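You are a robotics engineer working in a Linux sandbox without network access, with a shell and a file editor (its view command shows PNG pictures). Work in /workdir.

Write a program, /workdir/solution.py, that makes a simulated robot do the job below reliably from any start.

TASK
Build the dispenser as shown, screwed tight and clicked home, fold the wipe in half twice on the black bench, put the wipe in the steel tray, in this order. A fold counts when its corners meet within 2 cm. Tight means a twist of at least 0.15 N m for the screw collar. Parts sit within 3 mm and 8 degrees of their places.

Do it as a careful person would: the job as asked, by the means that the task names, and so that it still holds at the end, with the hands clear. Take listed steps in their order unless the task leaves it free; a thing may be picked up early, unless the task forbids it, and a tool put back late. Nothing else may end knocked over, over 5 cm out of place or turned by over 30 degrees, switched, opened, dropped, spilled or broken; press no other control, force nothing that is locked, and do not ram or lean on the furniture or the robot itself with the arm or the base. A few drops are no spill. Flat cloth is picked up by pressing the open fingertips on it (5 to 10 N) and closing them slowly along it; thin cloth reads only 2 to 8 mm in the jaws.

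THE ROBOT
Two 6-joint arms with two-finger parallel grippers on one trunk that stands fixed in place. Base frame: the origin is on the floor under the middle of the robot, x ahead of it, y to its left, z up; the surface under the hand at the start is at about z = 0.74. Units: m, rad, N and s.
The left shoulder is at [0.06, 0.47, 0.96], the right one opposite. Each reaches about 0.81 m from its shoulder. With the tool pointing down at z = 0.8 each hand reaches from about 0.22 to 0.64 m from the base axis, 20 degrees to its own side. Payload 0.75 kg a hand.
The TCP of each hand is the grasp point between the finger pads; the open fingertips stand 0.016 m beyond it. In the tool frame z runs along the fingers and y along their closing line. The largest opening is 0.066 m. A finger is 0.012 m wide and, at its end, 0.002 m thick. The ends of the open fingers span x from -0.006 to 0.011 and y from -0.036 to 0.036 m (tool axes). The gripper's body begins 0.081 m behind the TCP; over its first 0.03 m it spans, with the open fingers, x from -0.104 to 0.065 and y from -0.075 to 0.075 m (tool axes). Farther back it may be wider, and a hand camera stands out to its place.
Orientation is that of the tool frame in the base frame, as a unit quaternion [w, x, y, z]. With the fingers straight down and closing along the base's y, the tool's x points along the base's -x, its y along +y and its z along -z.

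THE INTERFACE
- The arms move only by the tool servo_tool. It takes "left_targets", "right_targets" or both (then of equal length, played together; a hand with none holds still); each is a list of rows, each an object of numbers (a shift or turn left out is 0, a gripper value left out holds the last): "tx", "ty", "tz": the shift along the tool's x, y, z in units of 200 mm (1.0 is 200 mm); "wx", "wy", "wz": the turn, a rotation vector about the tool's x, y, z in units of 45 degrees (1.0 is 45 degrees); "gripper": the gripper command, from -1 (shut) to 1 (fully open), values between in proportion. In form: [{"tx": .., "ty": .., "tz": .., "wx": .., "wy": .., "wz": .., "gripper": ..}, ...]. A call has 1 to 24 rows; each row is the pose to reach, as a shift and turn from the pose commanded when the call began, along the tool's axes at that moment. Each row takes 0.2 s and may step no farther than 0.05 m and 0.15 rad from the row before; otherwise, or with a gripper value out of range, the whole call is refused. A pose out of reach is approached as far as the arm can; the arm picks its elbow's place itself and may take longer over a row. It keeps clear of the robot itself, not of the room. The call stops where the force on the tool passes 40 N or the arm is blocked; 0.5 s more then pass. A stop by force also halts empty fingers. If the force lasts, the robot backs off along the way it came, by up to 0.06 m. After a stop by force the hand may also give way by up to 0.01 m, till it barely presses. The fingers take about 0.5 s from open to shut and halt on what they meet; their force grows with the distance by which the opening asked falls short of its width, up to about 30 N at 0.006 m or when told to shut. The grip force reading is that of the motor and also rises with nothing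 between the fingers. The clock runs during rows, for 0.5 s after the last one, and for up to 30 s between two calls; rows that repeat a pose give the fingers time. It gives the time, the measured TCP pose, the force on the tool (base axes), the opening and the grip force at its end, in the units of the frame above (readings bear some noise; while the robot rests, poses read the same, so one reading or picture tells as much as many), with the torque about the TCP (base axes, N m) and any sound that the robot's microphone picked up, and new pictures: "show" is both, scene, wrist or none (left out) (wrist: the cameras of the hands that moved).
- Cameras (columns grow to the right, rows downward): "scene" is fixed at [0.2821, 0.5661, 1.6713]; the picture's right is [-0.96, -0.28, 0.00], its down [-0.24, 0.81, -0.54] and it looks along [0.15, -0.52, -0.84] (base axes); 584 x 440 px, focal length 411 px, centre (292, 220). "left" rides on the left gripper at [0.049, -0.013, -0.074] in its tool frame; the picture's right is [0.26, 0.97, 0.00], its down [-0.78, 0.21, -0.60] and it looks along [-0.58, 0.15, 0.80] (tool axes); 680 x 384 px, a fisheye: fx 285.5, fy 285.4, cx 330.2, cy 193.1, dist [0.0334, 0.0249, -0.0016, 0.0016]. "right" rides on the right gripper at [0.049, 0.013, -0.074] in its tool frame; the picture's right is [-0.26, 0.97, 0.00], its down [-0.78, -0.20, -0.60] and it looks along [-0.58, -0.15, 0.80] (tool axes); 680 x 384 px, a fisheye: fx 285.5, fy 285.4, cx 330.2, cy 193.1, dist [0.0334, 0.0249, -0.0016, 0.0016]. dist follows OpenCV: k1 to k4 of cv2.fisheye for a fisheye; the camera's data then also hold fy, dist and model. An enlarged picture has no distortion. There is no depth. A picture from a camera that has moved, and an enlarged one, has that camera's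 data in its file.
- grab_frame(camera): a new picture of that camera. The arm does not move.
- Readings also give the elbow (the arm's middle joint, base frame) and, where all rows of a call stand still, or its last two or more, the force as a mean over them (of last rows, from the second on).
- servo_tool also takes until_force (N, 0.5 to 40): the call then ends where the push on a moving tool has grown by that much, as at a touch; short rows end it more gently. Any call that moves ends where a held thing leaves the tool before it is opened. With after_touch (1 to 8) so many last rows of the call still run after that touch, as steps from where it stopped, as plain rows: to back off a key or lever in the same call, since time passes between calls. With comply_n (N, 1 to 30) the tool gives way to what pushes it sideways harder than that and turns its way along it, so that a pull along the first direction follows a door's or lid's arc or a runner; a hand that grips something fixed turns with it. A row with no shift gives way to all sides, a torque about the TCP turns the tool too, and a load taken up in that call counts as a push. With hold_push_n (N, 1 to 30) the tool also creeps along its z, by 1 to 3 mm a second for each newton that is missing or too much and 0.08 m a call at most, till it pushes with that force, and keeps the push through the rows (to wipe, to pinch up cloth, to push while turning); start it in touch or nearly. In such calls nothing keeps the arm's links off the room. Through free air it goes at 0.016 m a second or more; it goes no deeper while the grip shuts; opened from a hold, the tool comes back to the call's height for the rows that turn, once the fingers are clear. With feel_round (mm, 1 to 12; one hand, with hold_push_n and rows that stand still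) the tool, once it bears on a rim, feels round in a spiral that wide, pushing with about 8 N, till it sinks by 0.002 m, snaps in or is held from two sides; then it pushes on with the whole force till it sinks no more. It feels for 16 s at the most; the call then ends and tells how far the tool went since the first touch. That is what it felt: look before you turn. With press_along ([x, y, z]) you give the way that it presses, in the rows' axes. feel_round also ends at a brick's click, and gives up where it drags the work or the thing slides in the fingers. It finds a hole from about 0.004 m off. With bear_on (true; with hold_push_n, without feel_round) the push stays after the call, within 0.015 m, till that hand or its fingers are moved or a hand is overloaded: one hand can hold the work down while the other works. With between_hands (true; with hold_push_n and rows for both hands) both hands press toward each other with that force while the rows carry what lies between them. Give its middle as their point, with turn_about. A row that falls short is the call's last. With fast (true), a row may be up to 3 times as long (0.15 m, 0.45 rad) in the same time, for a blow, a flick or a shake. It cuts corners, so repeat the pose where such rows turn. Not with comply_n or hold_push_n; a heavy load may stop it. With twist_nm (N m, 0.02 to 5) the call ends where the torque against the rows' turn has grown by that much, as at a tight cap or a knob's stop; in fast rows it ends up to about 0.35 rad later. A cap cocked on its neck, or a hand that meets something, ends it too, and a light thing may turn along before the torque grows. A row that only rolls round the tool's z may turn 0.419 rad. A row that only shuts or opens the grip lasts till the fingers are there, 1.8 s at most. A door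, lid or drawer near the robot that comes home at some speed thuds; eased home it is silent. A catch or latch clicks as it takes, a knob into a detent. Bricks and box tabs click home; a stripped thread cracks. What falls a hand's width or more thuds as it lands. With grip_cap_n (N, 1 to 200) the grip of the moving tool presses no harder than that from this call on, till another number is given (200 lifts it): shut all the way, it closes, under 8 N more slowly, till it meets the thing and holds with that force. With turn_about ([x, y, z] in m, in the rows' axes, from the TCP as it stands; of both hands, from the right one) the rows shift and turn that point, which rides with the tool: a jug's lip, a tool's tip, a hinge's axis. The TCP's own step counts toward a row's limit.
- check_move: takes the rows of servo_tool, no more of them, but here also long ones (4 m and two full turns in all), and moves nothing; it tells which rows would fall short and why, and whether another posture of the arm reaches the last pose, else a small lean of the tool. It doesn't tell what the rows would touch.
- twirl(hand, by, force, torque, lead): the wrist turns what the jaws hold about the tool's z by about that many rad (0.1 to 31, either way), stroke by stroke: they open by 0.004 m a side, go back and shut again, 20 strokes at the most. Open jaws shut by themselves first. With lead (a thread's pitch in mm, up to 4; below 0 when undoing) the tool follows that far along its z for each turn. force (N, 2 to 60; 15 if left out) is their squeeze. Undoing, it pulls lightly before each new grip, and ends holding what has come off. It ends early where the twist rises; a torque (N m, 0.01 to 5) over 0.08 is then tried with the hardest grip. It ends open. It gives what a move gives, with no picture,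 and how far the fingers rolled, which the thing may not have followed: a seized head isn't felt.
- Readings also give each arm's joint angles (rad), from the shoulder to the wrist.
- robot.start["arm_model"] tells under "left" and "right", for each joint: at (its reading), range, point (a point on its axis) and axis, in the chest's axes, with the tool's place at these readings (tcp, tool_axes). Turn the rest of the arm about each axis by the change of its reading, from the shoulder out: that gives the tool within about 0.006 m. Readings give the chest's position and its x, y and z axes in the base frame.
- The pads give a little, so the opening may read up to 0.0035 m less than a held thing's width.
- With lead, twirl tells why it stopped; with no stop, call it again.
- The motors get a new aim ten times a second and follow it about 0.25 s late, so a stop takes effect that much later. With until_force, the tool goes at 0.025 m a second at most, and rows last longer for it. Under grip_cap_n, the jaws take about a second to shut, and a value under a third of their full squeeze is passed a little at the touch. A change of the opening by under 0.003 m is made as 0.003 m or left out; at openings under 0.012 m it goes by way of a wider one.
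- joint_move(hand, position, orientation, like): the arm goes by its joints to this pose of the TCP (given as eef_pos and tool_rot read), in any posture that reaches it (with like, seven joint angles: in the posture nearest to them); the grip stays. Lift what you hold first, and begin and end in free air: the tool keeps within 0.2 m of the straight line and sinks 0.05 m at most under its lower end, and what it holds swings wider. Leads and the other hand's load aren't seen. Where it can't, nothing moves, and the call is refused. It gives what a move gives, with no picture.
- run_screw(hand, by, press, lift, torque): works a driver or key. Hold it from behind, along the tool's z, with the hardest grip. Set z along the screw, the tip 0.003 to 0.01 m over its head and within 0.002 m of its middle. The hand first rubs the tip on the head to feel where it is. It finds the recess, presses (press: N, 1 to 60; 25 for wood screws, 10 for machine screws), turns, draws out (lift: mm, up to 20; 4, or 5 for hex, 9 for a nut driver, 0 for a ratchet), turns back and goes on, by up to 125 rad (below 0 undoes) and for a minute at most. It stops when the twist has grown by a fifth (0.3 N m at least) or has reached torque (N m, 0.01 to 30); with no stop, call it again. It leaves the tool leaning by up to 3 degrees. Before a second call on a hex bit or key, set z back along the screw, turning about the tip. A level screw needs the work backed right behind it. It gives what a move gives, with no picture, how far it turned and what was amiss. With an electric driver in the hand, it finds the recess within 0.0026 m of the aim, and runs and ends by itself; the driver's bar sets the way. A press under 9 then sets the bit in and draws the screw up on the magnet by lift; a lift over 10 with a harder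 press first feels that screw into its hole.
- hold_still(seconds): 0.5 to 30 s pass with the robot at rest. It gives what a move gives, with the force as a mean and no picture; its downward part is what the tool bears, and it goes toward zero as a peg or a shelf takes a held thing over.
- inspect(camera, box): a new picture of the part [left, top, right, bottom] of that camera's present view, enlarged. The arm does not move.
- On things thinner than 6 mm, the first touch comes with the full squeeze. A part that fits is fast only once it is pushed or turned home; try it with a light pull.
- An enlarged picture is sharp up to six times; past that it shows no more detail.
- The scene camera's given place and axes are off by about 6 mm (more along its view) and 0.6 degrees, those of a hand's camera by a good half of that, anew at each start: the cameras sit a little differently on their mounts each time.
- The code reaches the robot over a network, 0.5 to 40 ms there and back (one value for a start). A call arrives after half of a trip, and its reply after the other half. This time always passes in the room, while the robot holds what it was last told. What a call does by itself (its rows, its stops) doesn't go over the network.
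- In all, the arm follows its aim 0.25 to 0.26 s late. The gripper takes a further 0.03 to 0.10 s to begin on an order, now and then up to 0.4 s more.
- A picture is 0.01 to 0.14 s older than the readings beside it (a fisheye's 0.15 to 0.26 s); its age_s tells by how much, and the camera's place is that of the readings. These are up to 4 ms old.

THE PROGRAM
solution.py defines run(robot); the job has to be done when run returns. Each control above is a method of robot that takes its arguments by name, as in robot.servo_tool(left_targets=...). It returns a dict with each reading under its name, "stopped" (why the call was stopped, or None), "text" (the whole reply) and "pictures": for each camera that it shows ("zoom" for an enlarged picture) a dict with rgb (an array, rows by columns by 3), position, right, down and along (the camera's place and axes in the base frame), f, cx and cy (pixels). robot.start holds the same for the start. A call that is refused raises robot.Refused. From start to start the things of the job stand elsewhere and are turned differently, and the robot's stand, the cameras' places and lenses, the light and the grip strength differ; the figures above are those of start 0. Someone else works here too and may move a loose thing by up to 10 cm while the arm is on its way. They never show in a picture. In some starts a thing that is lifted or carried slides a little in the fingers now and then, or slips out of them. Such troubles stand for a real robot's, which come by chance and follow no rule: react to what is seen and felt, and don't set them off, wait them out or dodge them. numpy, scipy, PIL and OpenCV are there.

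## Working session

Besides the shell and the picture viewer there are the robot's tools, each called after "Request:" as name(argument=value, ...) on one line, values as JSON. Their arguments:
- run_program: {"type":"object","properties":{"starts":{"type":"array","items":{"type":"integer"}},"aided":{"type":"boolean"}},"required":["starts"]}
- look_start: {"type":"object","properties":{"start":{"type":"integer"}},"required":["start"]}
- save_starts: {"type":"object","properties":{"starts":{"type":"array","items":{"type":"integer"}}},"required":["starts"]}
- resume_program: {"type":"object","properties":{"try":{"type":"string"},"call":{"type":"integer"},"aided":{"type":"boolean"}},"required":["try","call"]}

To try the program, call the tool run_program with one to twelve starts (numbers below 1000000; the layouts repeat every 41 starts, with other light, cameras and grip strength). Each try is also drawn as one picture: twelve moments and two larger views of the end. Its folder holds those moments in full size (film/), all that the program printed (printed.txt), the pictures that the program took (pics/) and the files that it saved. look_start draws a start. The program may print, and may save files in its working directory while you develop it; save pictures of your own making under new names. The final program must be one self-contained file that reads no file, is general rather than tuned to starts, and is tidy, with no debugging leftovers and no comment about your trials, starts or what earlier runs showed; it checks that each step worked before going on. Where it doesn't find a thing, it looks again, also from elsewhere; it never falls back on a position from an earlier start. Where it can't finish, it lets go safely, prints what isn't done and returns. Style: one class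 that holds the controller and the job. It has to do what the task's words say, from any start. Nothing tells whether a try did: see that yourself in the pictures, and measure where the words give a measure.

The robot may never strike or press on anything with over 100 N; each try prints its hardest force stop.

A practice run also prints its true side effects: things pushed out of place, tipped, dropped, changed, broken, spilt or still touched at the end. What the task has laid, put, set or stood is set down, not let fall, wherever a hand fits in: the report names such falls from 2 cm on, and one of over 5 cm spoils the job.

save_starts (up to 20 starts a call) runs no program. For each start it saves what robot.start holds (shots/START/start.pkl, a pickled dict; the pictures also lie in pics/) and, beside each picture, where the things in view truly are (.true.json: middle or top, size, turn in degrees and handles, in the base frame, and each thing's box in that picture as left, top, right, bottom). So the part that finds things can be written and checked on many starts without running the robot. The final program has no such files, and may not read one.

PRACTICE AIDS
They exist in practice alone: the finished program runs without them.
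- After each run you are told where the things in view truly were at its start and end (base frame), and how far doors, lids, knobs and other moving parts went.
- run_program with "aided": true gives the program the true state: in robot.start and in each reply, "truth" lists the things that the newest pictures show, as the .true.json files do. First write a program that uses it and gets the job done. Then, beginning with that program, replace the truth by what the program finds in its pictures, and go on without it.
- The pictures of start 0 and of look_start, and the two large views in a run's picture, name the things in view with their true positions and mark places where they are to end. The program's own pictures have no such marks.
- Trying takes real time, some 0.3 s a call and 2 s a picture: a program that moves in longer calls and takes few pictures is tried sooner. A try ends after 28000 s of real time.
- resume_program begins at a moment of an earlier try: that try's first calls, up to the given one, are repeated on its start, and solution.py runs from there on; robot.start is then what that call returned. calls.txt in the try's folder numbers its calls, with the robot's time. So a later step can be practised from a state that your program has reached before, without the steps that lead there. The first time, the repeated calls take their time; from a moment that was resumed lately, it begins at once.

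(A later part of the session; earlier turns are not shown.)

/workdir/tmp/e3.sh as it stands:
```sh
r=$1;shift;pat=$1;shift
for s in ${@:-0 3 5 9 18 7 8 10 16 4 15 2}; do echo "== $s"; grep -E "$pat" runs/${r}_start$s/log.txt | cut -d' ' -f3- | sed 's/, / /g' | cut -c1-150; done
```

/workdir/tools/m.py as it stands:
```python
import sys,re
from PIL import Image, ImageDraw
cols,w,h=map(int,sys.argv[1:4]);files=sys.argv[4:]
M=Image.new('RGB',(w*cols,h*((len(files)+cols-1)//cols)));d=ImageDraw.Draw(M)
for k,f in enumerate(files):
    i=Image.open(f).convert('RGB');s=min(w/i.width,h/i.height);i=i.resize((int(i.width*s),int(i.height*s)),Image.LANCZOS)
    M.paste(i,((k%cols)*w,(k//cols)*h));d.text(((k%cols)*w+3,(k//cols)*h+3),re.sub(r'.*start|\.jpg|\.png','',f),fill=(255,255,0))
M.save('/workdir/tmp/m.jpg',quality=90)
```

Request:
run_program(starts=[0,3,5,9,18,7,8,10,16,4,15,2], aided=true)

```text
start 0: the program ran to its end; ended at 324 s after 175 calls; force stops 0; side effects: none; picture: runs/033_start0/film.png
truly, at the start (base frame, m): dispenser bottle middle [0.59, 0.209, 0.783], turned -68.0 degrees; dispenser pump middle [0.66, 0.358, 0.752], turned 157.0 degrees; travel lock sleeve middle [0.44, 0.381, 0.752], turned -84.0 degrees; screw collar middle [0.506, 0.38, 0.747], turned -166.0 degrees; pump dish middle [0.322, 0.244, 0.75], turned 137.0 degrees; dust cover middle [0.355, 0.378, 0.747], turned -147.0 degrees; wipe middle [0.456, -0.036, 0.74], its own corners [[0.306, 0.127, 0.741], [0.294, -0.175, 0.741], [0.597, -0.193, 0.741], [0.609, 0.11, 0.741]], 100% lying open; black bench top [0.602, 0.0, 0.74], turned -90.0 degrees; tray top [0.46, -0.335, 0.744], turned -90.0 degrees; steel tray middle [0.46, -0.335, 0.751], turned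 -90.0 degrees; pump stand middle [0.585, 0.39, 0.779], turned -90.0 degrees
truly, at the end (base frame, m): dispenser bottle middle [0.59, 0.209, 0.783], turned -68.0 degrees; dispenser pump middle [0.66, 0.358, 0.752], turned 157.0 degrees; screw collar middle [0.506, 0.38, 0.747], turned -166.0 degrees; pump dish middle [0.322, 0.244, 0.75], turned 137.0 degrees; wipe middle [0.459, -0.336, 0.75], its own corners [[0.549, -0.286, 0.745], [0.486, -0.244, 0.745], [0.463, -0.23, 0.75], [0.539, -0.267, 0.745]], 29% lying open; black bench top [0.602, 0.0, 0.74], turned -90.0 degrees; tray top [0.46, -0.335, 0.744], turned -90.0 degrees; steel tray middle [0.46, -0.335, 0.751], turned -90.0 degrees; pump stand middle [0.585, 0.39, 0.779], turned -90.0 degrees

start 3: the program ran to its end; ended at 322 s after 171 calls; force stops 0; side effects: none; picture: runs/033_start3/film.png
truly, at the start (base frame, m): dispenser bottle middle [0.486, 0.415, 0.783], turned -89.0 degrees; dispenser pump middle [0.337, 0.498, 0.752], turned -64.0 degrees; travel lock sleeve middle [0.341, 0.177, 0.752], turned 51.0 degrees; screw collar middle [0.372, 0.236, 0.747], turned 82.0 degrees; pump dish middle [0.353, 0.363, 0.75], turned -86.0 degrees; dust cover middle [0.573, 0.193, 0.747], turned -78.0 degrees; wipe middle [0.487, -0.019, 0.74], its own corners [[0.327, 0.135, 0.741], [0.334, -0.167, 0.741], [0.637, -0.167, 0.741], [0.631, 0.136, 0.741]], 100% lying open; black bench top [0.602, 0.0, 0.74], turned -90.0 degrees; tray top [0.46, -0.335, 0.744], turned -90.0 degrees; steel tray middle [0.46, -0.335, 0.751], turned -90.0 degrees; pump stand middle [0.585, 0.39, 0.779], turned -90.0 degrees
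truly, at the end (base frame, m): dispenser bottle middle [0.486, 0.415, 0.783], turned -89.0 degrees; dispenser pump middle [0.337, 0.498, 0.752], turned -64.0 degrees; travel lock sleeve middle [0.341, 0.177, 0.752], turned 51.0 degrees; screw collar middle [0.372, 0.236, 0.747], turned 82.0 degrees; pump dish middle [0.353, 0.363, 0.75], turned -86.0 degrees; dust cover middle [0.573, 0.193, 0.747], turned -78.0 degrees; wipe middle [0.459, -0.296, 0.755], its own corners [[0.514, -0.392, 0.745], [0.514, -0.217, 0.774], [0.547, -0.205, 0.766], [0.542, -0.347, 0.745]], 32% lying open; black bench top [0.602, 0.0, 0.74], turned -90.0 degrees; tray top [0.46, -0.335, 0.744], turned -90.0 degrees; steel tray middle [0.46, -0.335, 0.751], turned -90.0 degrees; pump stand middle [0.585, 0.39, 0.779], turned -90.0 degrees

start 5: the program ran to its end; ended at 320 s after 177 calls; force stops 0; side effects: none; picture: runs/033_start5/film.png
truly, at the start (base frame, m): dispenser bottle middle [0.329, 0.372, 0.783], turned -122.0 degrees; dispenser pump middle [0.407, 0.229, 0.752], turned 114.0 degrees; travel lock sleeve middle [0.506, 0.435, 0.752], turned -59.0 degrees; screw collar middle [0.55, 0.349, 0.747], turned -7.0 degrees; pump dish middle [0.59, 0.232, 0.75], turned -10.0 degrees; dust cover middle [0.525, 0.525, 0.747], turned 112.0 degrees; wipe middle [0.513, 0.013, 0.74], its own corners [[0.36, 0.174, 0.741], [0.353, -0.129, 0.741], [0.657, -0.141, 0.741], [0.663, 0.161, 0.741]], 100% lying open; black bench top [0.602, 0.05, 0.74], turned -90.0 degrees; tray top [0.46, -0.285, 0.744], turned -90.0 degrees; pump stand middle [0.585, 0.44, 0.779], turned -90.0 degrees; steel tray middle [0.46, -0.285, 0.751], turned -90.0 degrees;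 dispenser leaflet middle [0.79, 0.221, 0.873], turned -92.0 degrees
truly, at the end (base frame, m): dispenser bottle middle [0.329, 0.372, 0.783], turned -122.0 degrees; dispenser pump middle [0.407, 0.229, 0.752], turned 114.0 degrees; travel lock sleeve middle [0.506, 0.435, 0.752], turned -59.0 degrees; screw collar middle [0.55, 0.349, 0.747], turned -7.0 degrees; pump dish middle [0.59, 0.232, 0.75], turned -10.0 degrees; dust cover middle [0.525, 0.525, 0.747], turned 112.0 degrees; wipe middle [0.468, -0.283, 0.749], its own corners [[0.516, -0.208, 0.745], [0.543, -0.2, 0.75], [0.536, -0.2, 0.749], [0.514, -0.211, 0.744]], 29% lying open; black bench top [0.602, 0.05, 0.74], turned -90.0 degrees; tray top [0.46, -0.285, 0.744], turned -90.0 degrees; steel tray middle [0.46, -0.285, 0.751], turned -90.0 degrees; pump stand middle [0.585, 0.44, 0.779], turned -90.0 degrees

start 9: the program ran to its end; ended at 353 s after 190 calls; force stops 0; side effects: none; picture: runs/033_start9/film.png
truly, at the start (base frame, m): dispenser bottle middle [0.397, 0.437, 0.783], turned 77.0 degrees; dispenser pump middle [0.647, 0.467, 0.752], turned 177.0 degrees; travel lock sleeve middle [0.374, 0.291, 0.752], turned 113.0 degrees; screw collar middle [0.312, 0.255, 0.747], turned -141.0 degrees; pump dish middle [0.508, 0.481, 0.75], turned 61.0 degrees; dust cover middle [0.586, 0.316, 0.747], turned 7.0 degrees; wipe middle [0.446, 0.039, 0.74], its own corners [[0.303, 0.209, 0.741], [0.277, -0.092, 0.741], [0.579, -0.124, 0.741], [0.606, 0.177, 0.741]], 100% lying open; black bench top [0.602, 0.05, 0.74], turned -90.0 degrees; tray top [0.46, -0.285, 0.744], turned -90.0 degrees; pump stand middle [0.585, 0.44, 0.779], turned -90.0 degrees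; steel tray middle [0.46, -0.285, 0.751], turned -90.0 degrees
truly, at the end (base frame, m): dispenser bottle middle [0.397, 0.437, 0.783], turned 77.0 degrees; dispenser pump middle [0.647, 0.467, 0.752], turned 177.0 degrees; travel lock sleeve middle [0.374, 0.291, 0.752], turned 113.0 degrees; screw collar middle [0.312, 0.255, 0.747], turned -141.0 degrees; pump dish middle [0.508, 0.481, 0.75], turned 61.0 degrees; dust cover middle [0.586, 0.316, 0.747], turned 7.0 degrees; wipe middle [0.452, -0.288, 0.75], its own corners [[0.521, -0.212, 0.747], [0.463, -0.189, 0.75], [0.462, -0.187, 0.752], [0.517, -0.219, 0.745]], 28% lying open; black bench top [0.602, 0.05, 0.74], turned -90.0 degrees; tray top [0.46, -0.285, 0.744], turned -90.0 degrees; steel tray middle [0.46, -0.285, 0.751], turned -90.0 degrees; pump stand middle [0.585, 0.44, 0.779], turned -90.0 degrees; dispenser leaflet middle [0.771, 0.143, 0.873], turned -78.0 degrees

start 18: the program ran to its end; ended at 344 s after 187 calls; force stops 1, the hardest at 40 N; side effects: none; picture: runs/033_start18/film.png
truly, at the start (base frame, m): dispenser bottle middle [0.322, 0.257, 0.783], turned -172.0 degrees; dispenser pump middle [0.417, 0.465, 0.752], turned -24.0 degrees; travel lock sleeve middle [0.468, 0.361, 0.752], turned -152.0 degrees; screw collar middle [0.563, 0.26, 0.747], turned 20.0 degrees; pump dish middle [0.317, 0.403, 0.75], turned -162.0 degrees; dust cover middle [0.545, 0.352, 0.747], turned -69.0 degrees; wipe middle [0.458, 0.003, 0.74], its own corners [[0.298, 0.157, 0.741], [0.304, -0.145, 0.741], [0.608, -0.145, 0.741], [0.602, 0.158, 0.741]], 100% lying open; black bench top [0.552, 0.05, 0.74], turned -90.0 degrees; tray top [0.41, -0.285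, 0.744], turned -90.0 degrees; pump stand middle [0.535, 0.44, 0.779], turned -90.0 degrees; steel tray middle [0.41, -0.285, 0.751], turned -90.0 degrees
truly, at the end (base frame, m): dispenser bottle middle [0.322, 0.257, 0.783], turned -172.0 degrees; dispenser pump middle [0.417, 0.465, 0.752], turned -24.0 degrees; travel lock sleeve middle [0.468, 0.361, 0.752], turned -152.0 degrees; screw collar middle [0.563, 0.26, 0.747], turned 20.0 degrees; pump dish middle [0.317, 0.403, 0.75], turned -162.0 degrees; dust cover middle [0.545, 0.352, 0.747], turned -69.0 degrees; wipe middle [0.418, -0.292, 0.749], its own corners [[0.497, -0.227, 0.746], [0.497, -0.222, 0.749], [0.489, -0.225, 0.751], [0.483, -0.227, 0.744]], 27% lying open; black bench top [0.552, 0.05, 0.74], turned -90.0 degrees; tray top [0.41, -0.285, 0.744], turned -90.0 degrees; steel tray middle [0.41, -0.285, 0.751], turned -90.0 degrees; pump stand middle [0.535, 0.44, 0.779], turned -90.0 degrees

start 7: the program ran to its end; ended at 347 s after 183 calls; force stops 0; side effects: none; picture: runs/033_start7/film.png
truly, at the start (base frame, m): dispenser bottle middle [0.395, 0.34, 0.783], turned 103.0 degrees; dispenser pump middle [0.371, 0.183, 0.752], turned -102.0 degrees; travel lock sleeve middle [0.324, 0.355, 0.752], turned -128.0 degrees; screw collar middle [0.312, 0.417, 0.747], turned -87.0 degrees; pump dish middle [0.549, 0.177, 0.75], turned -178.0 degrees; dust cover middle [0.549, 0.258, 0.747], turned 163.0 degrees; wipe middle [0.426, -0.006, 0.74], its own corners [[0.261, 0.143, 0.741], [0.277, -0.159, 0.741], [0.581, -0.149, 0.741], [0.565, 0.153, 0.741]], 100% lying open; black bench top [0.602, 0.0, 0.74], turned -90.0 degrees; tray top [0.46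, -0.335, 0.744], turned -90.0 degrees; pump stand middle [0.585, 0.39, 0.779], turned -90.0 degrees; steel tray middle [0.46, -0.335, 0.751], turned -90.0 degrees
truly, at the end (base frame, m): dispenser bottle middle [0.395, 0.34, 0.783], turned 103.0 degrees; dispenser pump middle [0.371, 0.183, 0.752], turned -102.0 degrees; travel lock sleeve middle [0.324, 0.355, 0.752], turned -128.0 degrees; screw collar middle [0.312, 0.417, 0.747], turned -87.0 degrees; pump dish middle [0.549, 0.177, 0.75], turned -178.0 degrees; dust cover middle [0.549, 0.258, 0.747], turned 163.0 degrees; wipe middle [0.454, -0.34, 0.75], its own corners [[0.528, -0.256, 0.745], [0.466, -0.253, 0.748], [0.476, -0.254, 0.751], [0.509, -0.25, 0.746]], 28% lying open; black bench top [0.602, 0.0, 0.74], turned -90.0 degrees; tray top [0.46, -0.335, 0.744], turned -90.0 degrees; steel tray middle [0.46, -0.335, 0.751], turned -90.0 degrees; pump stand middle [0.585, 0.39, 0.779], turned -90.0 degrees; dispenser leaflet middle [0.775, 0.124, 0.873], turned -75.0 degrees

start 8: the program ran to its end; ended at 347 s after 191 calls; force stops 0; side effects: none; picture: runs/033_start8/film.png
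truly, at the start (base frame, m): dispenser bottle middle [0.318, 0.523, 0.783], turned 151.0 degrees; dispenser pump middle [0.603, 0.219, 0.752], turned 102.0 degrees; travel lock sleeve middle [0.605, 0.166, 0.752], turned 161.0 degrees; screw collar middle [0.308, 0.219, 0.747], turned 142.0 degrees; pump dish middle [0.623, 0.351, 0.75], turned -85.0 degrees; dust cover middle [0.41, 0.448, 0.747], turned 9.0 degrees; wipe middle [0.386, 0.023, 0.74], its own corners [[0.211, 0.16, 0.741], [0.248, -0.14, 0.741], [0.551, -0.109, 0.741], [0.513, 0.192, 0.741]], 100% lying open; black bench top [0.552, 0.05, 0.74], turned -90.0 degrees; tray top [0.41, -0.285, 0.744], turned -90.0 degrees; steel tray middle [0.41, -0.285, 0.751], turned -90.0 degrees; pump stand middle [0.535, 0.44, 0.779], turned -90.0 degrees
truly, at the end (base frame, m): dispenser bottle middle [0.318, 0.523, 0.783], turned 151.0 degrees; dispenser pump middle [0.603, 0.219, 0.752], turned 102.0 degrees; travel lock sleeve middle [0.605, 0.166, 0.752], turned 161.0 degrees; screw collar middle [0.308, 0.219, 0.747], turned 142.0 degrees; pump dish middle [0.623, 0.351, 0.75], turned -85.0 degrees; dust cover middle [0.41, 0.448, 0.747], turned 9.0 degrees; wipe middle [0.401, -0.283, 0.751], its own corners [[0.46, -0.21, 0.745], [0.462, -0.204, 0.766], [0.455, -0.211, 0.762], [0.451, -0.199, 0.745]], 25% lying open; black bench top [0.552, 0.05, 0.74], turned -90.0 degrees; tray top [0.41, -0.285, 0.744], turned -90.0 degrees; steel tray middle [0.41, -0.285, 0.751], turned -90.0 degrees; pump stand middle [0.535, 0.44, 0.779], turned -90.0 degrees

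start 10: the program ran to its end; ended at 321 s after 175 calls; force stops 0; side effects: none; picture: runs/033_start10/film.png
truly, at the start (base frame, m): dispenser bottle middle [0.302, 0.476, 0.783], turned 58.0 degrees; dispenser pump middle [0.441, 0.232, 0.752], turned 129.0 degrees; travel lock sleeve middle [0.688, 0.432, 0.752], turned -8.0 degrees; screw collar middle [0.253, 0.224, 0.747], turned -118.0 degrees; pump dish middle [0.345, 0.222, 0.75], turned 172.0 degrees; dust cover middle [0.289, 0.317, 0.747], turned -14.0 degrees; wipe middle [0.459, 0.009, 0.74], its own corners [[0.304, 0.168, 0.741], [0.3, -0.134, 0.741], [0.604, -0.144, 0.741], [0.608, 0.159, 0.741]], 100% lying open; black bench top [0.552, 0.05, 0.74], turned -90.0 degrees; tray top [0.41, -0.285, 0.744], turned -90.0 degrees; pump stand middle [0.535, 0.44, 0.779], turned -90.0 degrees; steel tray middle [0.41, -0.285, 0.751], turned -90.0 degrees
truly, at the end (base frame, m): dispenser pump middle [0.441, 0.232, 0.752], turned 129.0 degrees; travel lock sleeve middle [0.688, 0.432, 0.752], turned -8.0 degrees; screw collar middle [0.253, 0.224, 0.747], turned -118.0 degrees; pump dish middle [0.341, 0.252, 0.75], turned 171.0 degrees; dust cover middle [0.289, 0.317, 0.747], turned -14.0 degrees; wipe middle [0.399, -0.292, 0.751], its own corners [[0.456, -0.215, 0.746], [0.449, -0.213, 0.747], [0.434, -0.2, 0.757], [0.454, -0.218, 0.745]], 26% lying open; black bench top [0.552, 0.05, 0.74], turned -90.0 degrees; tray top [0.41, -0.285, 0.744], turned -90.0 degrees; steel tray middle [0.41, -0.285, 0.751], turned -90.0 degrees; dispenser leaflet middle [0.747, 0.139, 0.873], turned -75.0 degrees

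start 16: the program ran to its end; ended at 266 s after 146 calls; force stops 0; side effects: ck wipe is still touched; picture: runs/033_start16/film.png
truly, at the start (base frame, m): dispenser bottle middle [0.69, 0.467, 0.783], turned 1.0 degrees; dispenser pump middle [0.349, 0.534, 0.752], turned 19.0 degrees; travel lock sleeve middle [0.596, 0.204, 0.752], turned -46.0 degrees; screw collar middle [0.377, 0.346, 0.747], turned 109.0 degrees; pump dish middle [0.306, 0.214, 0.75], turned -11.0 degrees; dust cover middle [0.674, 0.102, 0.747], turned 24.0 degrees; wipe middle [0.485, -0.025, 0.74], its own corners [[0.328, 0.132, 0.741], [0.329, -0.171, 0.741], [0.633, -0.175, 0.741], [0.631, 0.127, 0.741]], 100% lying open; black bench top [0.602, 0.0, 0.74], turned -90.0 degrees; tray top [0.46, -0.335, 0.744], turned -90.0 degrees; pump stand middle [0.585, 0.39, 0.779], turned -90.0 degrees; steel tray middle [0.46, -0.335, 0.751], turned -90.0 degrees
truly, at the end (base frame, m): dispenser bottle middle [0.69, 0.467, 0.783], turned 1.0 degrees; dispenser pump middle [0.349, 0.534, 0.752], turned 19.0 degrees; travel lock sleeve middle [0.596, 0.204, 0.752], turned -46.0 degrees; screw collar middle [0.377, 0.346, 0.747], turned 109.0 degrees; pump dish middle [0.306, 0.214, 0.75], turned -11.0 degrees; dust cover middle [0.674, 0.102, 0.747], turned 24.0 degrees; wipe middle [0.487, 0.045, 0.746], its own corners [[0.594, 0.029, 0.741], [0.564, 0.105, 0.767], [0.467, 0.111, 0.762], [0.594, 0.037, 0.741]], 29% lying open; black bench top [0.602, 0.0, 0.74], turned -90.0 degrees; pump stand middle [0.585, 0.39, 0.779], turned -90.0 degrees; dispenser leaflet middle [0.837, 0.207, 0.873], turned -90.0 degrees; steel tray middle [0.46, -0.335, 0.751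], turned -90.0 degrees
910, in fold_again
    self.pinch([first])
    ~~~~~~~~~~^^^^^^^^^
  File "solution.py", line 1870, in pinch
    raise Mishap("the wipe can't be pinched")
<run_path>.Mishap: the wipe can't be pinched

start 4: the program ran to its end; ended at 336 s after 181 calls; force stops 0; side effects: none; picture: runs/033_start4/film.png
truly, at the start (base frame, m): dispenser bottle middle [0.492, 0.53, 0.783], turned 21.0 degrees; dispenser pump middle [0.382, 0.297, 0.752], turned -46.0 degrees; travel lock sleeve middle [0.38, 0.53, 0.752], turned 78.0 degrees; screw collar middle [0.569, 0.282, 0.747], turned 9.0 degrees; pump dish middle [0.301, 0.178, 0.75], turned -119.0 degrees; dust cover middle [0.444, 0.419, 0.747], turned -100.0 degrees; wipe middle [0.448, -0.021, 0.74], its own corners [[0.285, 0.129, 0.741], [0.298, -0.173, 0.741], [0.601, -0.166, 0.741], [0.589, 0.137, 0.741]], 100% lying open; black bench top [0.552, 0.0, 0.74], turned -90.0 degrees; tray top [0.41, -0.335, 0.744], turned -90.0 degrees; pump stand middle [0.535, 0.39, 0.779], turned -90.0 degrees; steel tray middle [0.41, -0.335, 0.751], turned -90.0 degrees
truly, at the end (base frame, m): dispenser bottle middle [0.492, 0.53, 0.783], turned 21.0 degrees; dispenser pump middle [0.382, 0.297, 0.752], turned -46.0 degrees; travel lock sleeve middle [0.38, 0.53, 0.752], turned 78.0 degrees; screw collar middle [0.569, 0.282, 0.747], turned 9.0 degrees; pump dish middle [0.301, 0.178, 0.75], turned -119.0 degrees; dust cover middle [0.444, 0.419, 0.747], turned -100.0 degrees; wipe middle [0.402, -0.336, 0.751], its own corners [[0.445, -0.248, 0.752], [0.452, -0.257, 0.761], [0.462, -0.257, 0.762], [0.435, -0.25, 0.746]], 27% lying open; black bench top [0.552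, 0.0, 0.74], turned -90.0 degrees; tray top [0.41, -0.335, 0.744], turned -90.0 degrees; steel tray middle [0.41, -0.335, 0.751], turned -90.0 degrees; pump stand middle [0.535, 0.39, 0.779], turned -90.0 degrees

start 15: the program ran to its end; ended at 332 s after 178 calls; force stops 0; side effects: none; picture: runs/033_start15/film.png
truly, at the start (base frame, m): dispenser bottle middle [0.579, 0.497, 0.783], turned 72.0 degrees; dispenser pump middle [0.358, 0.175, 0.752], turned -93.0 degrees; travel lock sleeve middle [0.395, 0.313, 0.752], turned 155.0 degrees; screw collar middle [0.314, 0.348, 0.747], turned 137.0 degrees; pump dish middle [0.576, 0.187, 0.75], turned -76.0 degrees; dust cover middle [0.688, 0.386, 0.747], turned -114.0 degrees; wipe middle [0.466, -0.054, 0.74], its own corners [[0.3, 0.093, 0.741], [0.319, -0.209, 0.741], [0.622, -0.195, 0.741], [0.603, 0.107, 0.741]], 100% lying open; black bench top [0.602, 0.0, 0.74], turned -90.0 degrees; steel tray middle [0.46, -0.335, 0.751], turned -90.0 degrees; pump stand middle [0.585, 0.39, 0.779], turned -90.0 degrees
truly, at the end (base frame, m): dispenser bottle middle [0.579, 0.497, 0.783], turned 72.0 degrees; dispenser pump middle [0.358, 0.175, 0.752], turned -93.0 degrees; travel lock sleeve middle [0.395, 0.313, 0.752], turned 155.0 degrees; screw collar middle [0.314, 0.348, 0.747], turned 137.0 degrees; pump dish middle [0.576, 0.187, 0.75], turned -76.0 degrees; dust cover middle [0.688, 0.386, 0.747], turned -114.0 degrees; wipe middle [0.456, -0.325, 0.749], its own corners [[0.502, -0.246, 0.745], [0.509, -0.253, 0.755], [0.495, -0.242, 0.762], [0.497, -0.231, 0.746]], 28% lying open; black bench top [0.602, 0.0, 0.74], turned -90.0 degrees; tray top [0.46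, -0.336, 0.744], turned -90.0 degrees; steel tray middle [0.46, -0.336, 0.751], turned -90.0 degrees; pump stand middle [0.585, 0.39, 0.779], turned -90.0 degrees; dispenser leaflet middle [0.8, 0.03, 0.873], turned -102.0 degrees

start 2: the program ran to its end; ended at 321 s after 171 calls; force stops 0; side effects: none; picture: runs/033_start2/film.png
truly, at the start (base frame, m): dispenser bottle middle [0.442, 0.377, 0.783], turned 32.0 degrees; dispenser pump middle [0.581, 0.506, 0.752], turned 17.0 degrees; travel lock sleeve middle [0.431, 0.303, 0.752], turned -151.0 degrees; screw collar middle [0.703, 0.188, 0.747], turned -161.0 degrees; pump dish middle [0.419, 0.2, 0.75], turned -87.0 degrees; dust cover middle [0.746, 0.503, 0.747], turned 3.0 degrees; wipe middle [0.5, -0.026, 0.74], its own corners [[0.323, 0.108, 0.741], [0.365, -0.192, 0.741], [0.667, -0.155, 0.741], [0.625, 0.145, 0.741]], 100% lying open; black bench top [0.652, 0.0, 0.74], turned -90.0 degrees; tray top [0.51, -0.335, 0.744], turned -90.0 degrees; pump stand middle [0.635, 0.39, 0.779], turned -90.0 degrees
truly, at the end (base frame, m): dispenser bottle middle [0.442, 0.377, 0.783], turned 32.0 degrees; dispenser pump middle [0.581, 0.506, 0.752], turned 17.0 degrees; travel lock sleeve middle [0.431, 0.303, 0.752], turned -151.0 degrees; screw collar middle [0.703, 0.188, 0.747], turned -161.0 degrees; pump dish middle [0.419, 0.201, 0.75], turned -86.0 degrees; dust cover middle [0.746, 0.503, 0.747], turned 3.0 degrees; wipe middle [0.505, -0.333, 0.749], its own corners [[0.549, -0.249, 0.745], [0.564, -0.248, 0.745], [0.505, -0.258, 0.765], [0.546, -0.248, 0.745]], 28% lying open; black bench top [0.652, 0.0, 0.74], turned -90.0 degrees; tray top [0.51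, -0.335, 0.744], turned -90.0 degrees; steel tray middle [0.51, -0.335, 0.751], turned -90.0 degrees; pump stand middle [0.635, 0.39, 0.779], turned -90.0 degrees
```

```bash
cd /workdir; bash tmp/e3.sh 033 "STACK|EAR|PLAN smooth|AT 1 down" | cut -c1-130
```

```text
== 0
AT 1 down l tip (14 14 5) corners (8 5 4) (0 0 1) w 1.4
AT 1 down r tip (14 13 9) corners (3 6 6) (-10 1 1) w 2.2
STACK 1 laidl (0 0 1) (14 -2 3) max 15 ring 15
STACK 1 laidr (0 0 1) (11 12 3) max 17 ring 17
STACK 2 downl (-38 36 1) (2 11 1) (98 -47 23) (105 -56 34) max 127 ring 124
STACK 2 laidl (-46 59 1) (3 11 0) (94 -59 19) (122 -72 7) max 146 ring 142
STACK 2 ear (-55 110 1) (6 9 0) (50 -81 27) (70 -109 17) max 135 ring 130
EAR vision [-22.8  -0.6] truth [-30.3  61.6] [-9.9 33.8]
STACK 2 downr (-103 105 1) (3 13 0) (71 -72 29) (86 -85 44) max 136 ring 129
STACK 2 laidr (-103 105 1) (3 13 0) (26 -62 11) (88 -89 44) max 140 ring 132
STACK 2 downl (-103 105 1) (3 13 0) (26 -62 11) (88 -89 44) max 140 ring 132
STACK 2 laidl (-105 106 1) (4 13 0) (17 -57 0) (16 -73 14) max 89 ring 76
PLAN smooth left 99.7605
STACK 2 smooth #22 c2 (3 7 1) (5 15 0) (11 -58 0) (11 -81 6) max 96 ring 82
STACK 3 before (0 0 1) (-6 14 0) (45 -30 0) (60 -46 6) max 89 ring 75
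STACK 3 tray #28 c0 (0 0 1) (-7 21 0) (49 -37 0) (69 -57 5) max 109 ring 90
== 3
AT 1 down l tip (19 17 9) corners (9 7 8) (-6 8 1) w 1.4
AT 1 down r tip (13 13 8) corners (3 6 11) (-3 6 1) w 1.4
STACK 1 laidl (0 0 1) (15 -16 6) max 22 ring 22
STACK 1 laidr (0 0 1) (6 14 1) max 15 ring 15
STACK 2 downl (-49 47 1) (16 37 0) (110 -108 25) (111 -112 37) max 181 ring 175
STACK 2 laidl (-49 47 1) (15 38 0) (98 -107 33) (136 -94 26) max 181 ring 170
STACK 2 ear (-36 109 1) (34 23 0) (25 -142 27) (54 -148 29) max 174 ring 167
EAR vision [-33.3   7.4] truth [-38.3  48.7] [-9.  42.9]
STACK 2 downr (-59 94 1) (24 37 0) (60 -113 22) (85 -90 65) max 155 ring 155
STACK 2 laidr (-59 94 1) (24 37 0) (48 -112 16) (87 -89 61) max 153 ring 152
STACK 2 downl (-59 91 1) (23 38 0) (51 -111 14) (88 -87 60) max 153 ring 153
STACK 2 laidl (-60 92 1) (24 37 0) (44 -121 11) (13 -79 24) max 160 ring 160
PLAN smooth left 1.2646
STACK 2 smooth #22 c1 (1 5 1) (26 38 0) (39 -130 11) (1 -132 1) max 172 ring 169
STACK 3 before (0 0 1) (40 33 0) (-22 -134 11) (-58 -130 1) max 191 ring 179
STACK 3 tray #28 c0 (0 0 1) (41 45 0) (-14 -130 29) (-50 -142 21) max 209 ring 186
== 5
AT 1 down l tip (15 14 7) corners (11 7 6) (5 1 1) w 1.8
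AT 1 down r tip (13 14 9) corners (2 6 12) (-10 1 1) w 1.7
STACK 1 laidl (0 0 1) (4 6 2) max 7 ring 7
STACK 1 laidr (0 0 1) (12 3 2) max 13 ring 13
STACK 2 downl (-18 17 1) (3 1 3) (87 -40 29) (85 -46 34) max 102 ring 102
STACK 2 laidl (-17 17 1) (2 0 3) (73 -41 36) (107 -29 28) max 114 ring 114
STACK 2 ear (-25 28 1) (0 -1 2) (45 -47 27) (73 -51 32) max 95 ring 95
EAR vision [-24.9  16.6] truth [-17.2  24.3] [ 9.7 20.7]
STACK 2 downr (-29 33 1) (-1 -3 2) (25 6 39) (47 -2 30) max 56 ring 56
STACK 2 laidr (-29 33 1) (0 -3 2) (22 7 40) (48 2 33) max 58 ring 58
STACK 2 downl (-29 33 1) (0 -3 2) (23 5 39) (50 0 31) max 59 ring 59
STACK 2 laidl (-29 33 1) (0 -5 0) (-18 21 7) (-13 16 6) max 33 ring 33
PLAN smooth left 1.5132
STACK 2 smooth #22 c0 (-4 -10 0) (-1 -7 1) (-29 -3 4) (-21 -11 5) max 29 ring 28
STACK 3 before (0 0 0) (0 -7 1) (-28 -5 4) (-19 -12 5) max 28 ring 28
STACK 3 tray #28 c0 (0 0 0) (-2 -2 1) (-30 -3 6) (-23 -5 5) max 31 ring 28
== 9
AT 1 down l tip (15 15 7) corners (8 5 3) (1 1 1) w 1.5
AT 1 down r tip (11 14 9) corners (5 8 5) (-5 2 1) w 1.5
STACK 1 laidl (0 0 1) (9 3 1) max 9 ring 9
STACK 1 laidr (0 0 1) (9 8 1) max 13 ring 13
STACK 2 downl (-21 17 1) (0 8 0) (105 -54 35) (116 -51 31) max 133 ring 130
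STACK 2 laidl (-31 45 1) (0 4 0) (75 -47 49) (121 -49 19) max 134 ring 132
STACK 2 ear (-35 85 1) (1 4 0) (63 -78 48) (98 -94 8) max 138 ring 136
EAR vision [-22.8   0.7] truth [-20.2  62.5] [14.7 46.7]
STACK 2 downr (-76 75 1) (-2 3 0) (80 -73 41) (99 -71 51) max 135 ring 132
STACK 2 laidr (-77 76 1) (-1 2 0) (64 -52 38) (96 -74 54) max 135 ring 133
STACK 2 downl (-76 71 1) (-1 2 0) (67 -50 39) (100 -66 52) max 133 ring 131
STACK 2 laidl (-79 80 1) (-1 1 0) (15 -55 10) (91 -81 34) max 128 ring 127
PLAN smooth left 0.3229
STACK 2 smooth #22 c0 (-31 -35 1) (-3 1 0) (28 -57 9) (112 -53 22) max 129 ring 126
STACK 3 before (0 0 1) (-3 -1 0) (53 -31 9) (118 24 22) max 125 ring 122
STACK 3 tray #28 c0 (0 0 1) (-4 -6 2) (53 -42 5) (54 -44 7) max 70 ring 70
== 18
AT 1 down l tip (16 18 8) corners (8 7 1) (1 2 0) w 1.7
AT 1 down r tip (12 14 9) corners (17 3 1) (-7 2 1) w 1.7
STACK 1 laidl (0 0 1) (6 3 7) max 10 ring 10
STACK 1 laidr (0 0 1) (14 1 1) max 14 ring 14
STACK 2 downl (-41 40 1) (-5 1 2) (91 -67 34) (89 -71 35) max 123 ring 122
STACK 2 laidl (-42 41 1) (-5 2 2) (73 -68 38) (75 -69 40) max 113 ring 111
STACK 2 ear (-42 48 1) (-9 4 1) (39 -59 32) (43 -61 33) max 90 ring 86
EAR vision [-23.   12.6] truth [-21.1  30.4] [-17.1  26.9]
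STACK 2 downr (-55 66 1) (-11 4 1) (38 -15 43) (42 -13 45) max 71 ring 67
STACK 2 laidr (-71 63 1) (-12 5 2) (34 -19 43) (39 -17 45) max 70 ring 66
STACK 2 downl (-64 61 1) (-13 5 2) (33 -20 39) (38 -17 42) max 68 ring 64
STACK 2 laidl (-64 59 0) (-13 4 3) (-14 3 3) (-9 2 7) max 14 ring 14
PLAN smooth left 2.0912
STACK 2 smooth #22 c0 (-1 -3 0) (-13 4 3) (-14 2 3) (-8 2 7) max 15 ring 14
STACK 3 before (0 0 0) (-12 -4 3) (-12 -6 3) (-8 -3 7) max 14 ring 13
STACK 3 tray #28 c0 (0 0 0) (-14 4 2) (-14 -1 5) (-6 0 7) max 15 ring 15
== 7
AT 1 down l tip (14 15 5) corners (6 4 5) (2 2 1) w 1.9
AT 1 down r tip (12 13 8) corners (2 8 6) (-9 -2 1) w 2.3
STACK 1 laidl (0 0 1) (12 -6 3) max 14 ring 14
STACK 1 laidr (0 0 1) (8 12 3) max 15 ring 15
STACK 2 downl (-34 15 1) (-1 11 0) (102 -43 26) (104 -47 43) max 128 ring 122
STACK 2 laidl (-34 15 1) (-1 11 0) (79 -41 30) (86 -38 46) max 110 ring 104
STACK 2 ear (-59 78 1) (3 13 0) (43 -68 29) (65 -65 40) max 108 ring 101
EAR vision [-29.9 -12.9] truth [-49.5  56.2] [-27.3  59.5]
STACK 2 downr (-39 43 1) (-10 17 0) (36 -16 7) (47 -13 20) max 68 ring 58
STACK 2 laidr (-42 45 1) (-9 17 0) (35 -21 6) (47 -15 18) max 67 ring 59
STACK 2 downl (-40 42 1) (-10 17 0) (35 -21 6) (46 -15 18) max 66 ring 59
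STACK 2 laidl (-49 53 1) (-7 19 0) (33 -31 3) (28 -22 5) max 64 ring 64
PLAN smooth left 1.4031
STACK 2 smooth #22 c0 (-23 -34 1) (-12 16 0) (41 -23 3) (35 -16 10) max 66 ring 66
STACK 3 before (0 0 1) (-19 9 0) (46 -2 3) (37 1 10) max 66 ring 66
STACK 3 tray #28 c0 (0 0 2) (-19 11 -1) (43 -9 2) (33 -5 5) max 65 ring 65
== 8
AT 1 down l tip (18 18 10) corners (21 6 1) (-7 -5 1) w 2.5
AT 1 down r tip (12 14 10) corners (10 12 2) (-13 6 1) w 1.9
STACK 1 laidl (0 0 1) (35 18 8) max 40 ring 40
STACK 1 laidr (0 0 1) (18 1 1) max 18 ring 18
STACK 2 downl (-4 -24 1) (5 33 6) (85 -33 32) (87 -44 41) max 118 ring 107
STACK 2 laidl (-5 -23 1) (5 33 6) (80 -53 39) (99 -45 29) max 124 ring 119
STACK 2 ear (-8 -19 1) (7 33 6) (36 -58 25) (67 -44 27) max 100 ring 97
EAR vision [-26.6  -7.1] truth [-18.3  -2.9] [13.4 11.4]
STACK 2 downr (-7 -21 1) (0 7 0) (29 20 39) (60 25 34) max 73 ring 73
STACK 2 laidr (-7 -20 1) (1 5 0) (28 19 38) (62 22 30) max 73 ring 73
STACK 2 downl (-7 -20 1) (0 6 0) (26 19 39) (57 22 31) max 69 ring 69
STACK 2 laidl (-7 -20 1) (0 6 0) (-5 11 28) (56 8 21) max 61 ring 61
PLAN smooth left 1.1127
STACK 2 smooth #22 c0 (1 12 1) (-1 3 0) (-6 2 23) (2 4 18) max 24 ring 24
STACK 3 before (0 0 1) (-1 3 0) (-6 0 23) (2 5 18) max 24 ring 24
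STACK 3 tray #28 c1 (0 0 1) (-7 12 0) (-10 6 21) (-2 12 17) max 24 ring 22
== 10
AT 1 down l tip (15 14 9) corners (8 6 7) (2 0 1) w 1.9
AT 1 down r tip (12 13 8) corners (4 11 1) (-6 1 1) w 2.2
STACK 1 laidl (0 0 1) (2 4 11) max 12 ring 12
STACK 1 laidr (0 0 1) (10 11 1) max 15 ring 15
STACK 2 downl (-26 23 1) (0 -1 0) (93 -50 27) (86 -56 40) max 110 ring 110
STACK 2 laidl (-27 25 1) (0 -1 0) (82 -57 27) (78 -52 40) max 104 ring 103
STACK 2 ear (-28 26 1) (0 -1 0) (53 -54 18) (49 -55 21) max 78 ring 77
EAR vision [-13.7  10.8] truth [-8.7 18.5] [-12.3  18.5]
STACK 2 downr (-28 26 1) (-1 -2 0) (51 6 29) (85 9 28) max 91 ring 90
STACK 2 laidr (-28 26 1) (0 -2 0) (51 6 29) (82 9 31) max 88 ring 88
STACK 2 downl (-28 26 1) (0 -2 0) (53 5 28) (84 8 29) max 90 ring 90
STACK 2 laidl (-40 16 1) (0 -2 1) (12 8 12) (24 1 23) max 33 ring 33
PLAN smooth left 1.6329
STACK 2 smooth #22 c0 (-57 -55 1) (1 -4 0) (6 3 2) (17 -10 18) max 27 ring 27
STACK 3 before (0 0 1) (0 -4 0) (6 2 2) (15 -14 18) max 27 ring 27
STACK 3 tray #28 c0 (0 0 1) (-2 -2 1) (5 -7 2) (20 -24 12) max 34 ring 34
== 16
AT 1 down l tip (18 18 9) corners (6 5 4) (2 -1 1) w 1.7
AT 1 down r tip (13 13 9) corners (7 7 11) (-5 6 1) w 1.7
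STACK 1 laidl (0 0 1) (12 -1 0) max 12 ring 12
STACK 1 laidr (0 0 1) (19 18 1) max 26 ring 26
STACK 2 downl (-35 -1 1) (-2 8 0) (111 -50 31) (127 -49 35) max 146 ring 141
STACK 2 laidl (-36 1 1) (-2 7 0) (80 -57 41) (147 -38 20) max 157 ring 153
STACK 2 ear (-57 79 1) (3 7 0) (3 -74 26) (92 -119 21) max 156 ring 152
EAR vision None truth [-98.6  74.1] [-10.1  28.6]
EAR vision [ 13.7 -16.3] truth [ 1.7 39.8] [91.4 -5.2]
EAR vision [ 21.9 -15.4] truth [ 0.6 44.7] [89.4  0.1]
EAR vision [ 21.2 -16.2] truth [ 0.  44.6] [88.8  0. ]
== 4
AT 1 down l tip (14 15 6) corners (4 3 0) (-7 5 0) w 2.5
AT 1 down r tip (13 14 9) corners (6 8 3) (-3 -3 1) w 2.5
STACK 1 laidl (0 0 1) (16 -5 0) max 16 ring 16
STACK 1 laidr (0 0 1) (4 11 3) max 12 ring 12
STACK 2 downl (-7 0 1) (-8 9 0) (75 -39 29) (70 -44 40) max 102 ring 100
STACK 2 laidl (-7 0 1) (-8 9 1) (65 -42 18) (69 -44 29) max 97 ring 91
STACK 2 ear (-8 1 1) (-8 8 3) (34 -42 21) (43 -32 37) max 73 ring 68
EAR vision [-14.3  14.6] truth [-6.8 14.2] [ 3.  23.4]
STACK 2 downr (-10 2 1) (-11 8 4) (10 11 24) (17 12 38) max 44 ring 43
STACK 2 laidr (-11 1 1) (-12 8 4) (9 11 23) (18 9 37) max 44 ring 42
STACK 2 downl (-11 1 1) (-11 9 3) (12 12 24) (21 10 38) max 47 ring 45
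STACK 2 laidl (-11 1 1) (-10 6 4) (3 9 21) (25 7 31) max 44 ring 40
PLAN smooth left 1.6677
STACK 2 smooth #22 c0 (2 7 1) (-10 4 0) (-15 8 14) (-24 13 17) max 32 ring 32
STACK 3 before (0 0 1) (-10 3 0) (-16 6 14) (-26 10 17) max 32 ring 32
STACK 3 tray #28 c0 (0 0 2) (-10 0 6) (-16 10 15) (-26 12 16) max 33 ring 33
== 15
AT 1 down l tip (16 14 7) corners (12 7 8) (5 -1 1) w 1.9
AT 1 down r tip (12 13 8) corners (2 7 5) (-10 3 1) w 1.9
STACK 1 laidl (0 0 1) (11 3 5) max 12 ring 12
STACK 1 laidr (0 0 1) (16 6 2) max 17 ring 17
STACK 2 downl (-11 -6 1) (1 11 4) (79 -47 29) (90 -47 32) max 110 ring 107
STACK 2 laidl (-12 -6 1) (1 11 4) (92 -44 29) (100 -55 27) max 121 ring 117
STACK 2 ear (-4 -13 1) (-2 11 3) (70 -37 28) (88 -48 5) max 108 ring 100
EAR vision [12.8  5.7] truth [22.2 19.4] [38.7  8.4]
STACK 2 downr (-17 -9 1) (-1 9 2) (40 13 33) (29 14 12) max 53 ring 51
STACK 2 laidr (-18 -8 1) (-1 9 1) (36 11 32) (27 13 12) max 50 ring 48
STACK 2 downl (-18 -8 1) (-1 9 1) (35 9 31) (26 11 11) max 48 ring 47
STACK 2 laidl (-18 -8 1) (-1 9 0) (29 7 27) (28 0 9) max 40 ring 40
PLAN smooth left 1.4110
STACK 2 smooth #22 c0 (0 14 1) (-2 10 1) (-4 20 10) (4 -1 17) max 24 ring 24
STACK 3 before (0 0 1) (-5 10 1) (-11 20 10) (4 0 17) max 26 ring 26
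STACK 3 tray #28 c0 (0 0 2) (-3 16 -1) (-8 24 9) (4 10 16) max 27 ring 19
== 2
AT 1 down l tip (15 13 6) corners (4 6 8) (3 1 1) w 1.8
AT 1 down r tip (12 12 8) corners (11 7 9) (-3 1 1) w 1.3
STACK 1 laidl (0 0 1) (5 1 5) max 7 ring 7
STACK 1 laidr (0 0 1) (11 4 3) max 12 ring 12
STACK 2 downl (-22 3 1) (0 6 3) (86 -51 32) (91 -57 38) max 116 ring 114
STACK 2 laidl (-23 4 1) (-1 6 3) (84 -42 37) (91 -51 44) max 117 ring 114
STACK 2 ear (-19 0 1) (-2 8 3) (49 -35 32) (44 -42 29) max 73 ring 73
EAR vision [-9.5 12.1] truth [-0.6 27.3] [-5.3 21.1]
STACK 2 downr (-26 6 1) (-2 8 2) (29 11 39) (25 5 42) max 50 ring 49
STACK 2 laidr (-32 5 1) (-3 9 2) (26 6 39) (26 1 41) max 49 ring 48
STACK 2 downl (-31 6 1) (-2 8 2) (26 6 39) (26 1 41) max 49 ring 49
STACK 2 laidl (-34 3 1) (-3 9 1) (-13 24 7) (40 -9 20) max 63 ring 63
PLAN smooth left 1.0375
STACK 2 smooth #22 c0 (-3 -18 1) (-4 8 0) (-17 16 2) (43 -6 17) max 65 ring 65
STACK 3 before (0 0 1) (-5 8 0) (-20 15 2) (42 -2 17) max 66 ring 66
STACK 3 tray #28 c0 (0 0 2) (-3 2 0) (-18 6 0) (42 -5 20) max 64 ring 64
```

```bash
cd /workdir && ls runs/033_start0; python tools/m.py 4 400 300 $(for s in 0 3 5 9 18 7 8 10 16 4 15 2; do ls runs/033_start$s/t*_ear.jpg; done)
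```

```text
calls.txt
film
film.png
log.txt
pics
printed.txt
solution.py
t00.pkl
t00_corner.jpg
t01.pkl
t01_corner.jpg
t02.pkl
t02_corner.jpg
t03.pkl
t03_corner.jpg
t04_down.jpg
t05_laid.jpg
t06.pkl
t06_wipe.jpg
t07_fold1.jpg
t08.pkl
t08_corner.jpg
t09.pkl
t09_corner.jpg
t10.pkl
t10_corner.jpg
t11.pkl
t11_corner.jpg
t12_down.jpg
t13_laid.jpg
t14_ear.jpg
t15.pkl
t15_corner.jpg
t16.pkl
t16_corner.jpg
t17.pkl
t17_corner.jpg
t18_down.jpg
t19_laid.jpg
t20_down.jpg
t21_laid.jpg
t22.pkl
t22_peer.jpg
t23.pkl
t23_wipe.jpg
t24_fold2.jpg
t25.pkl
t25_corner.jpg
t26_down.jpg
t27_laid.jpg
t28.pkl
t28_peer.jpg
t29_end.jpg
```

View /workdir/tmp/m.jpg

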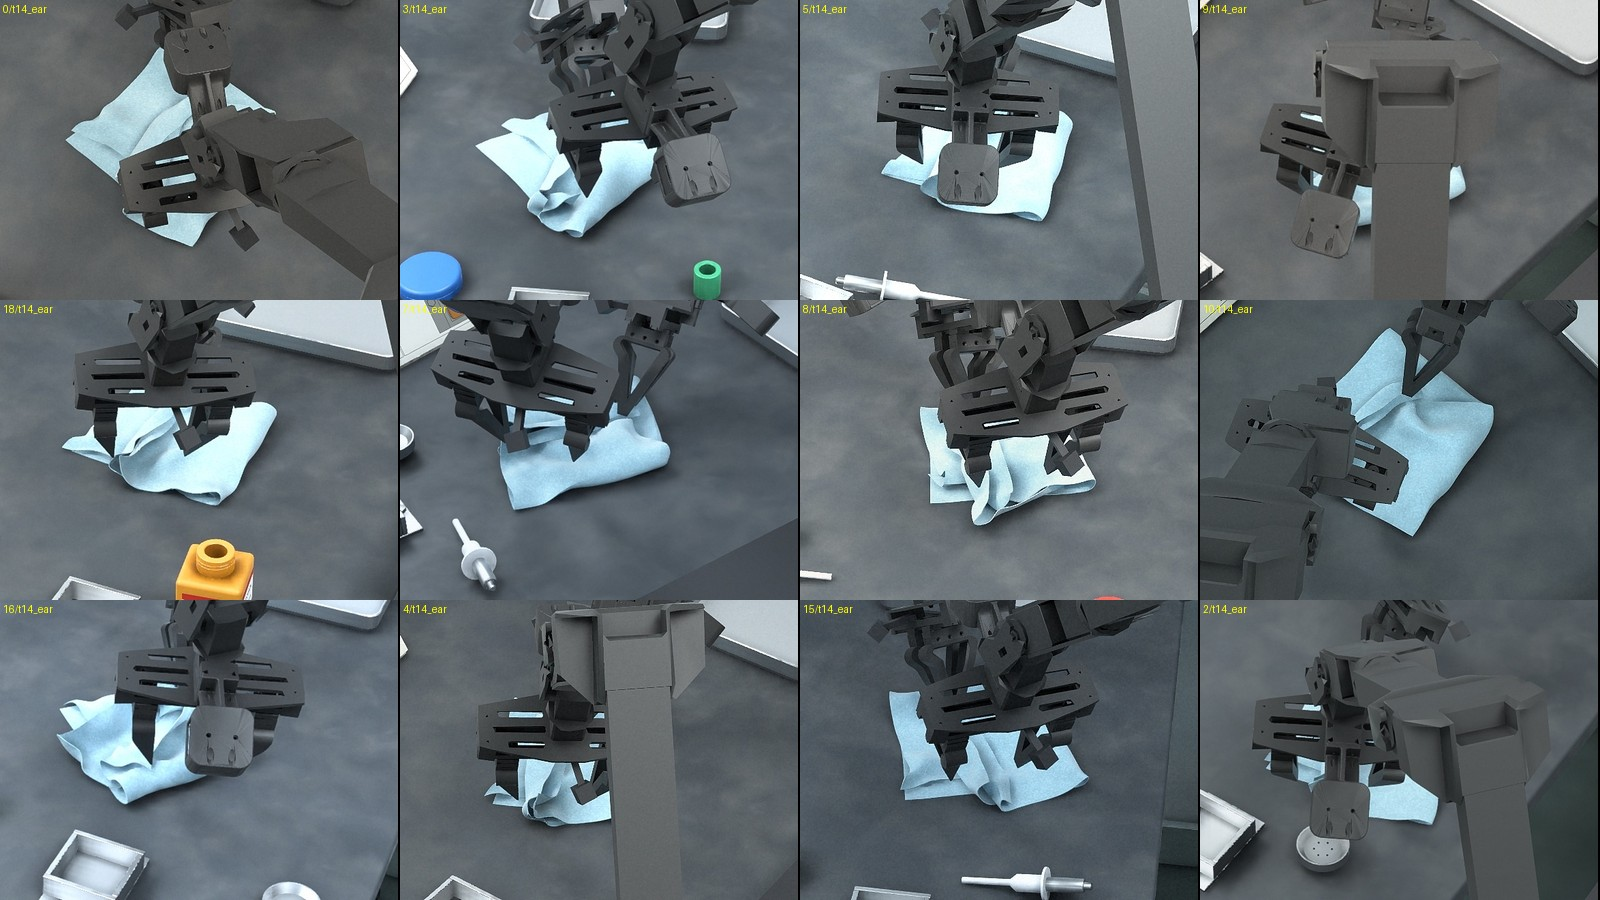

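```bash
cd /workdir; cat tmp/an11.py; python tmp/an11.py; python tools/m.py 4 400 300 $(for s in 0 3 5 9 18 7 8 10 16 4 15 2; do ls runs/032_start$s/t*_fold2.jpg; done)
```

```text
import re,glob,sys,numpy as np
def vs(l):return np.array([[float(x) for x in g.split()] for g in re.findall(r'\((-?\d+ -?\d+ -?\d+)\)',l)])
f=lambda v:' '.join('%4d'%x for x in v)
n=np.linalg.norm
for run in sys.argv[1:]:
  for s in [0,3,5,9,18,7,8,10,16,4,15,2]:
    L=open(f'runs/{run}_start{s}/log.txt').read().replace(',','').split('\n')
    g=np.array([float(x) for x in re.search(r'\[(.*)\]',[l for l in L if 'GAUGE' in l][0])[1].split()])
    O=[vs(l) for l in L if 'OUTLINE' in l];W=[vs(l)+g for l in L if 'WIPE fold2' in l];W1=[vs(l)+g for l in L if 'WIPE fold1' in l][0]
    if len(O)<2 or not W:continue
    o=O[1];w=W[-1];A=np.argsort(n(W1-O[0][0],axis=1));lo,up=A[:2],A[2:];lo=lo[np.argsort(W1[lo,2])];up=up[np.argsort(W1[up,2])]
    u=(o[3]-o[2])/n(o[3]-o[2]);c=w[lo].mean(0);ex=(o[3]-c)*[1,1,0];d=n(ex);ex/=d;ey=np.cross([0,0,1],ex);ey*=np.sign(ey@(o[2]-o[3]))
    off=(w[up]-c)@np.array([ex,ey]).T;Lg=n(W1[lo].mean(0)-W1[up].mean(0))
    print(run,'%2d'%s,'d %.0f L %.0f'%(d,Lg),'off',f(off[0]),f(off[1]),' k=%.0f'%(off[:,0].mean()-2*d+Lg),'k303=%.0f'%(off[:,0].mean()-2*d+303),'skew*300 %.0f'%(-300*u@ex))
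```

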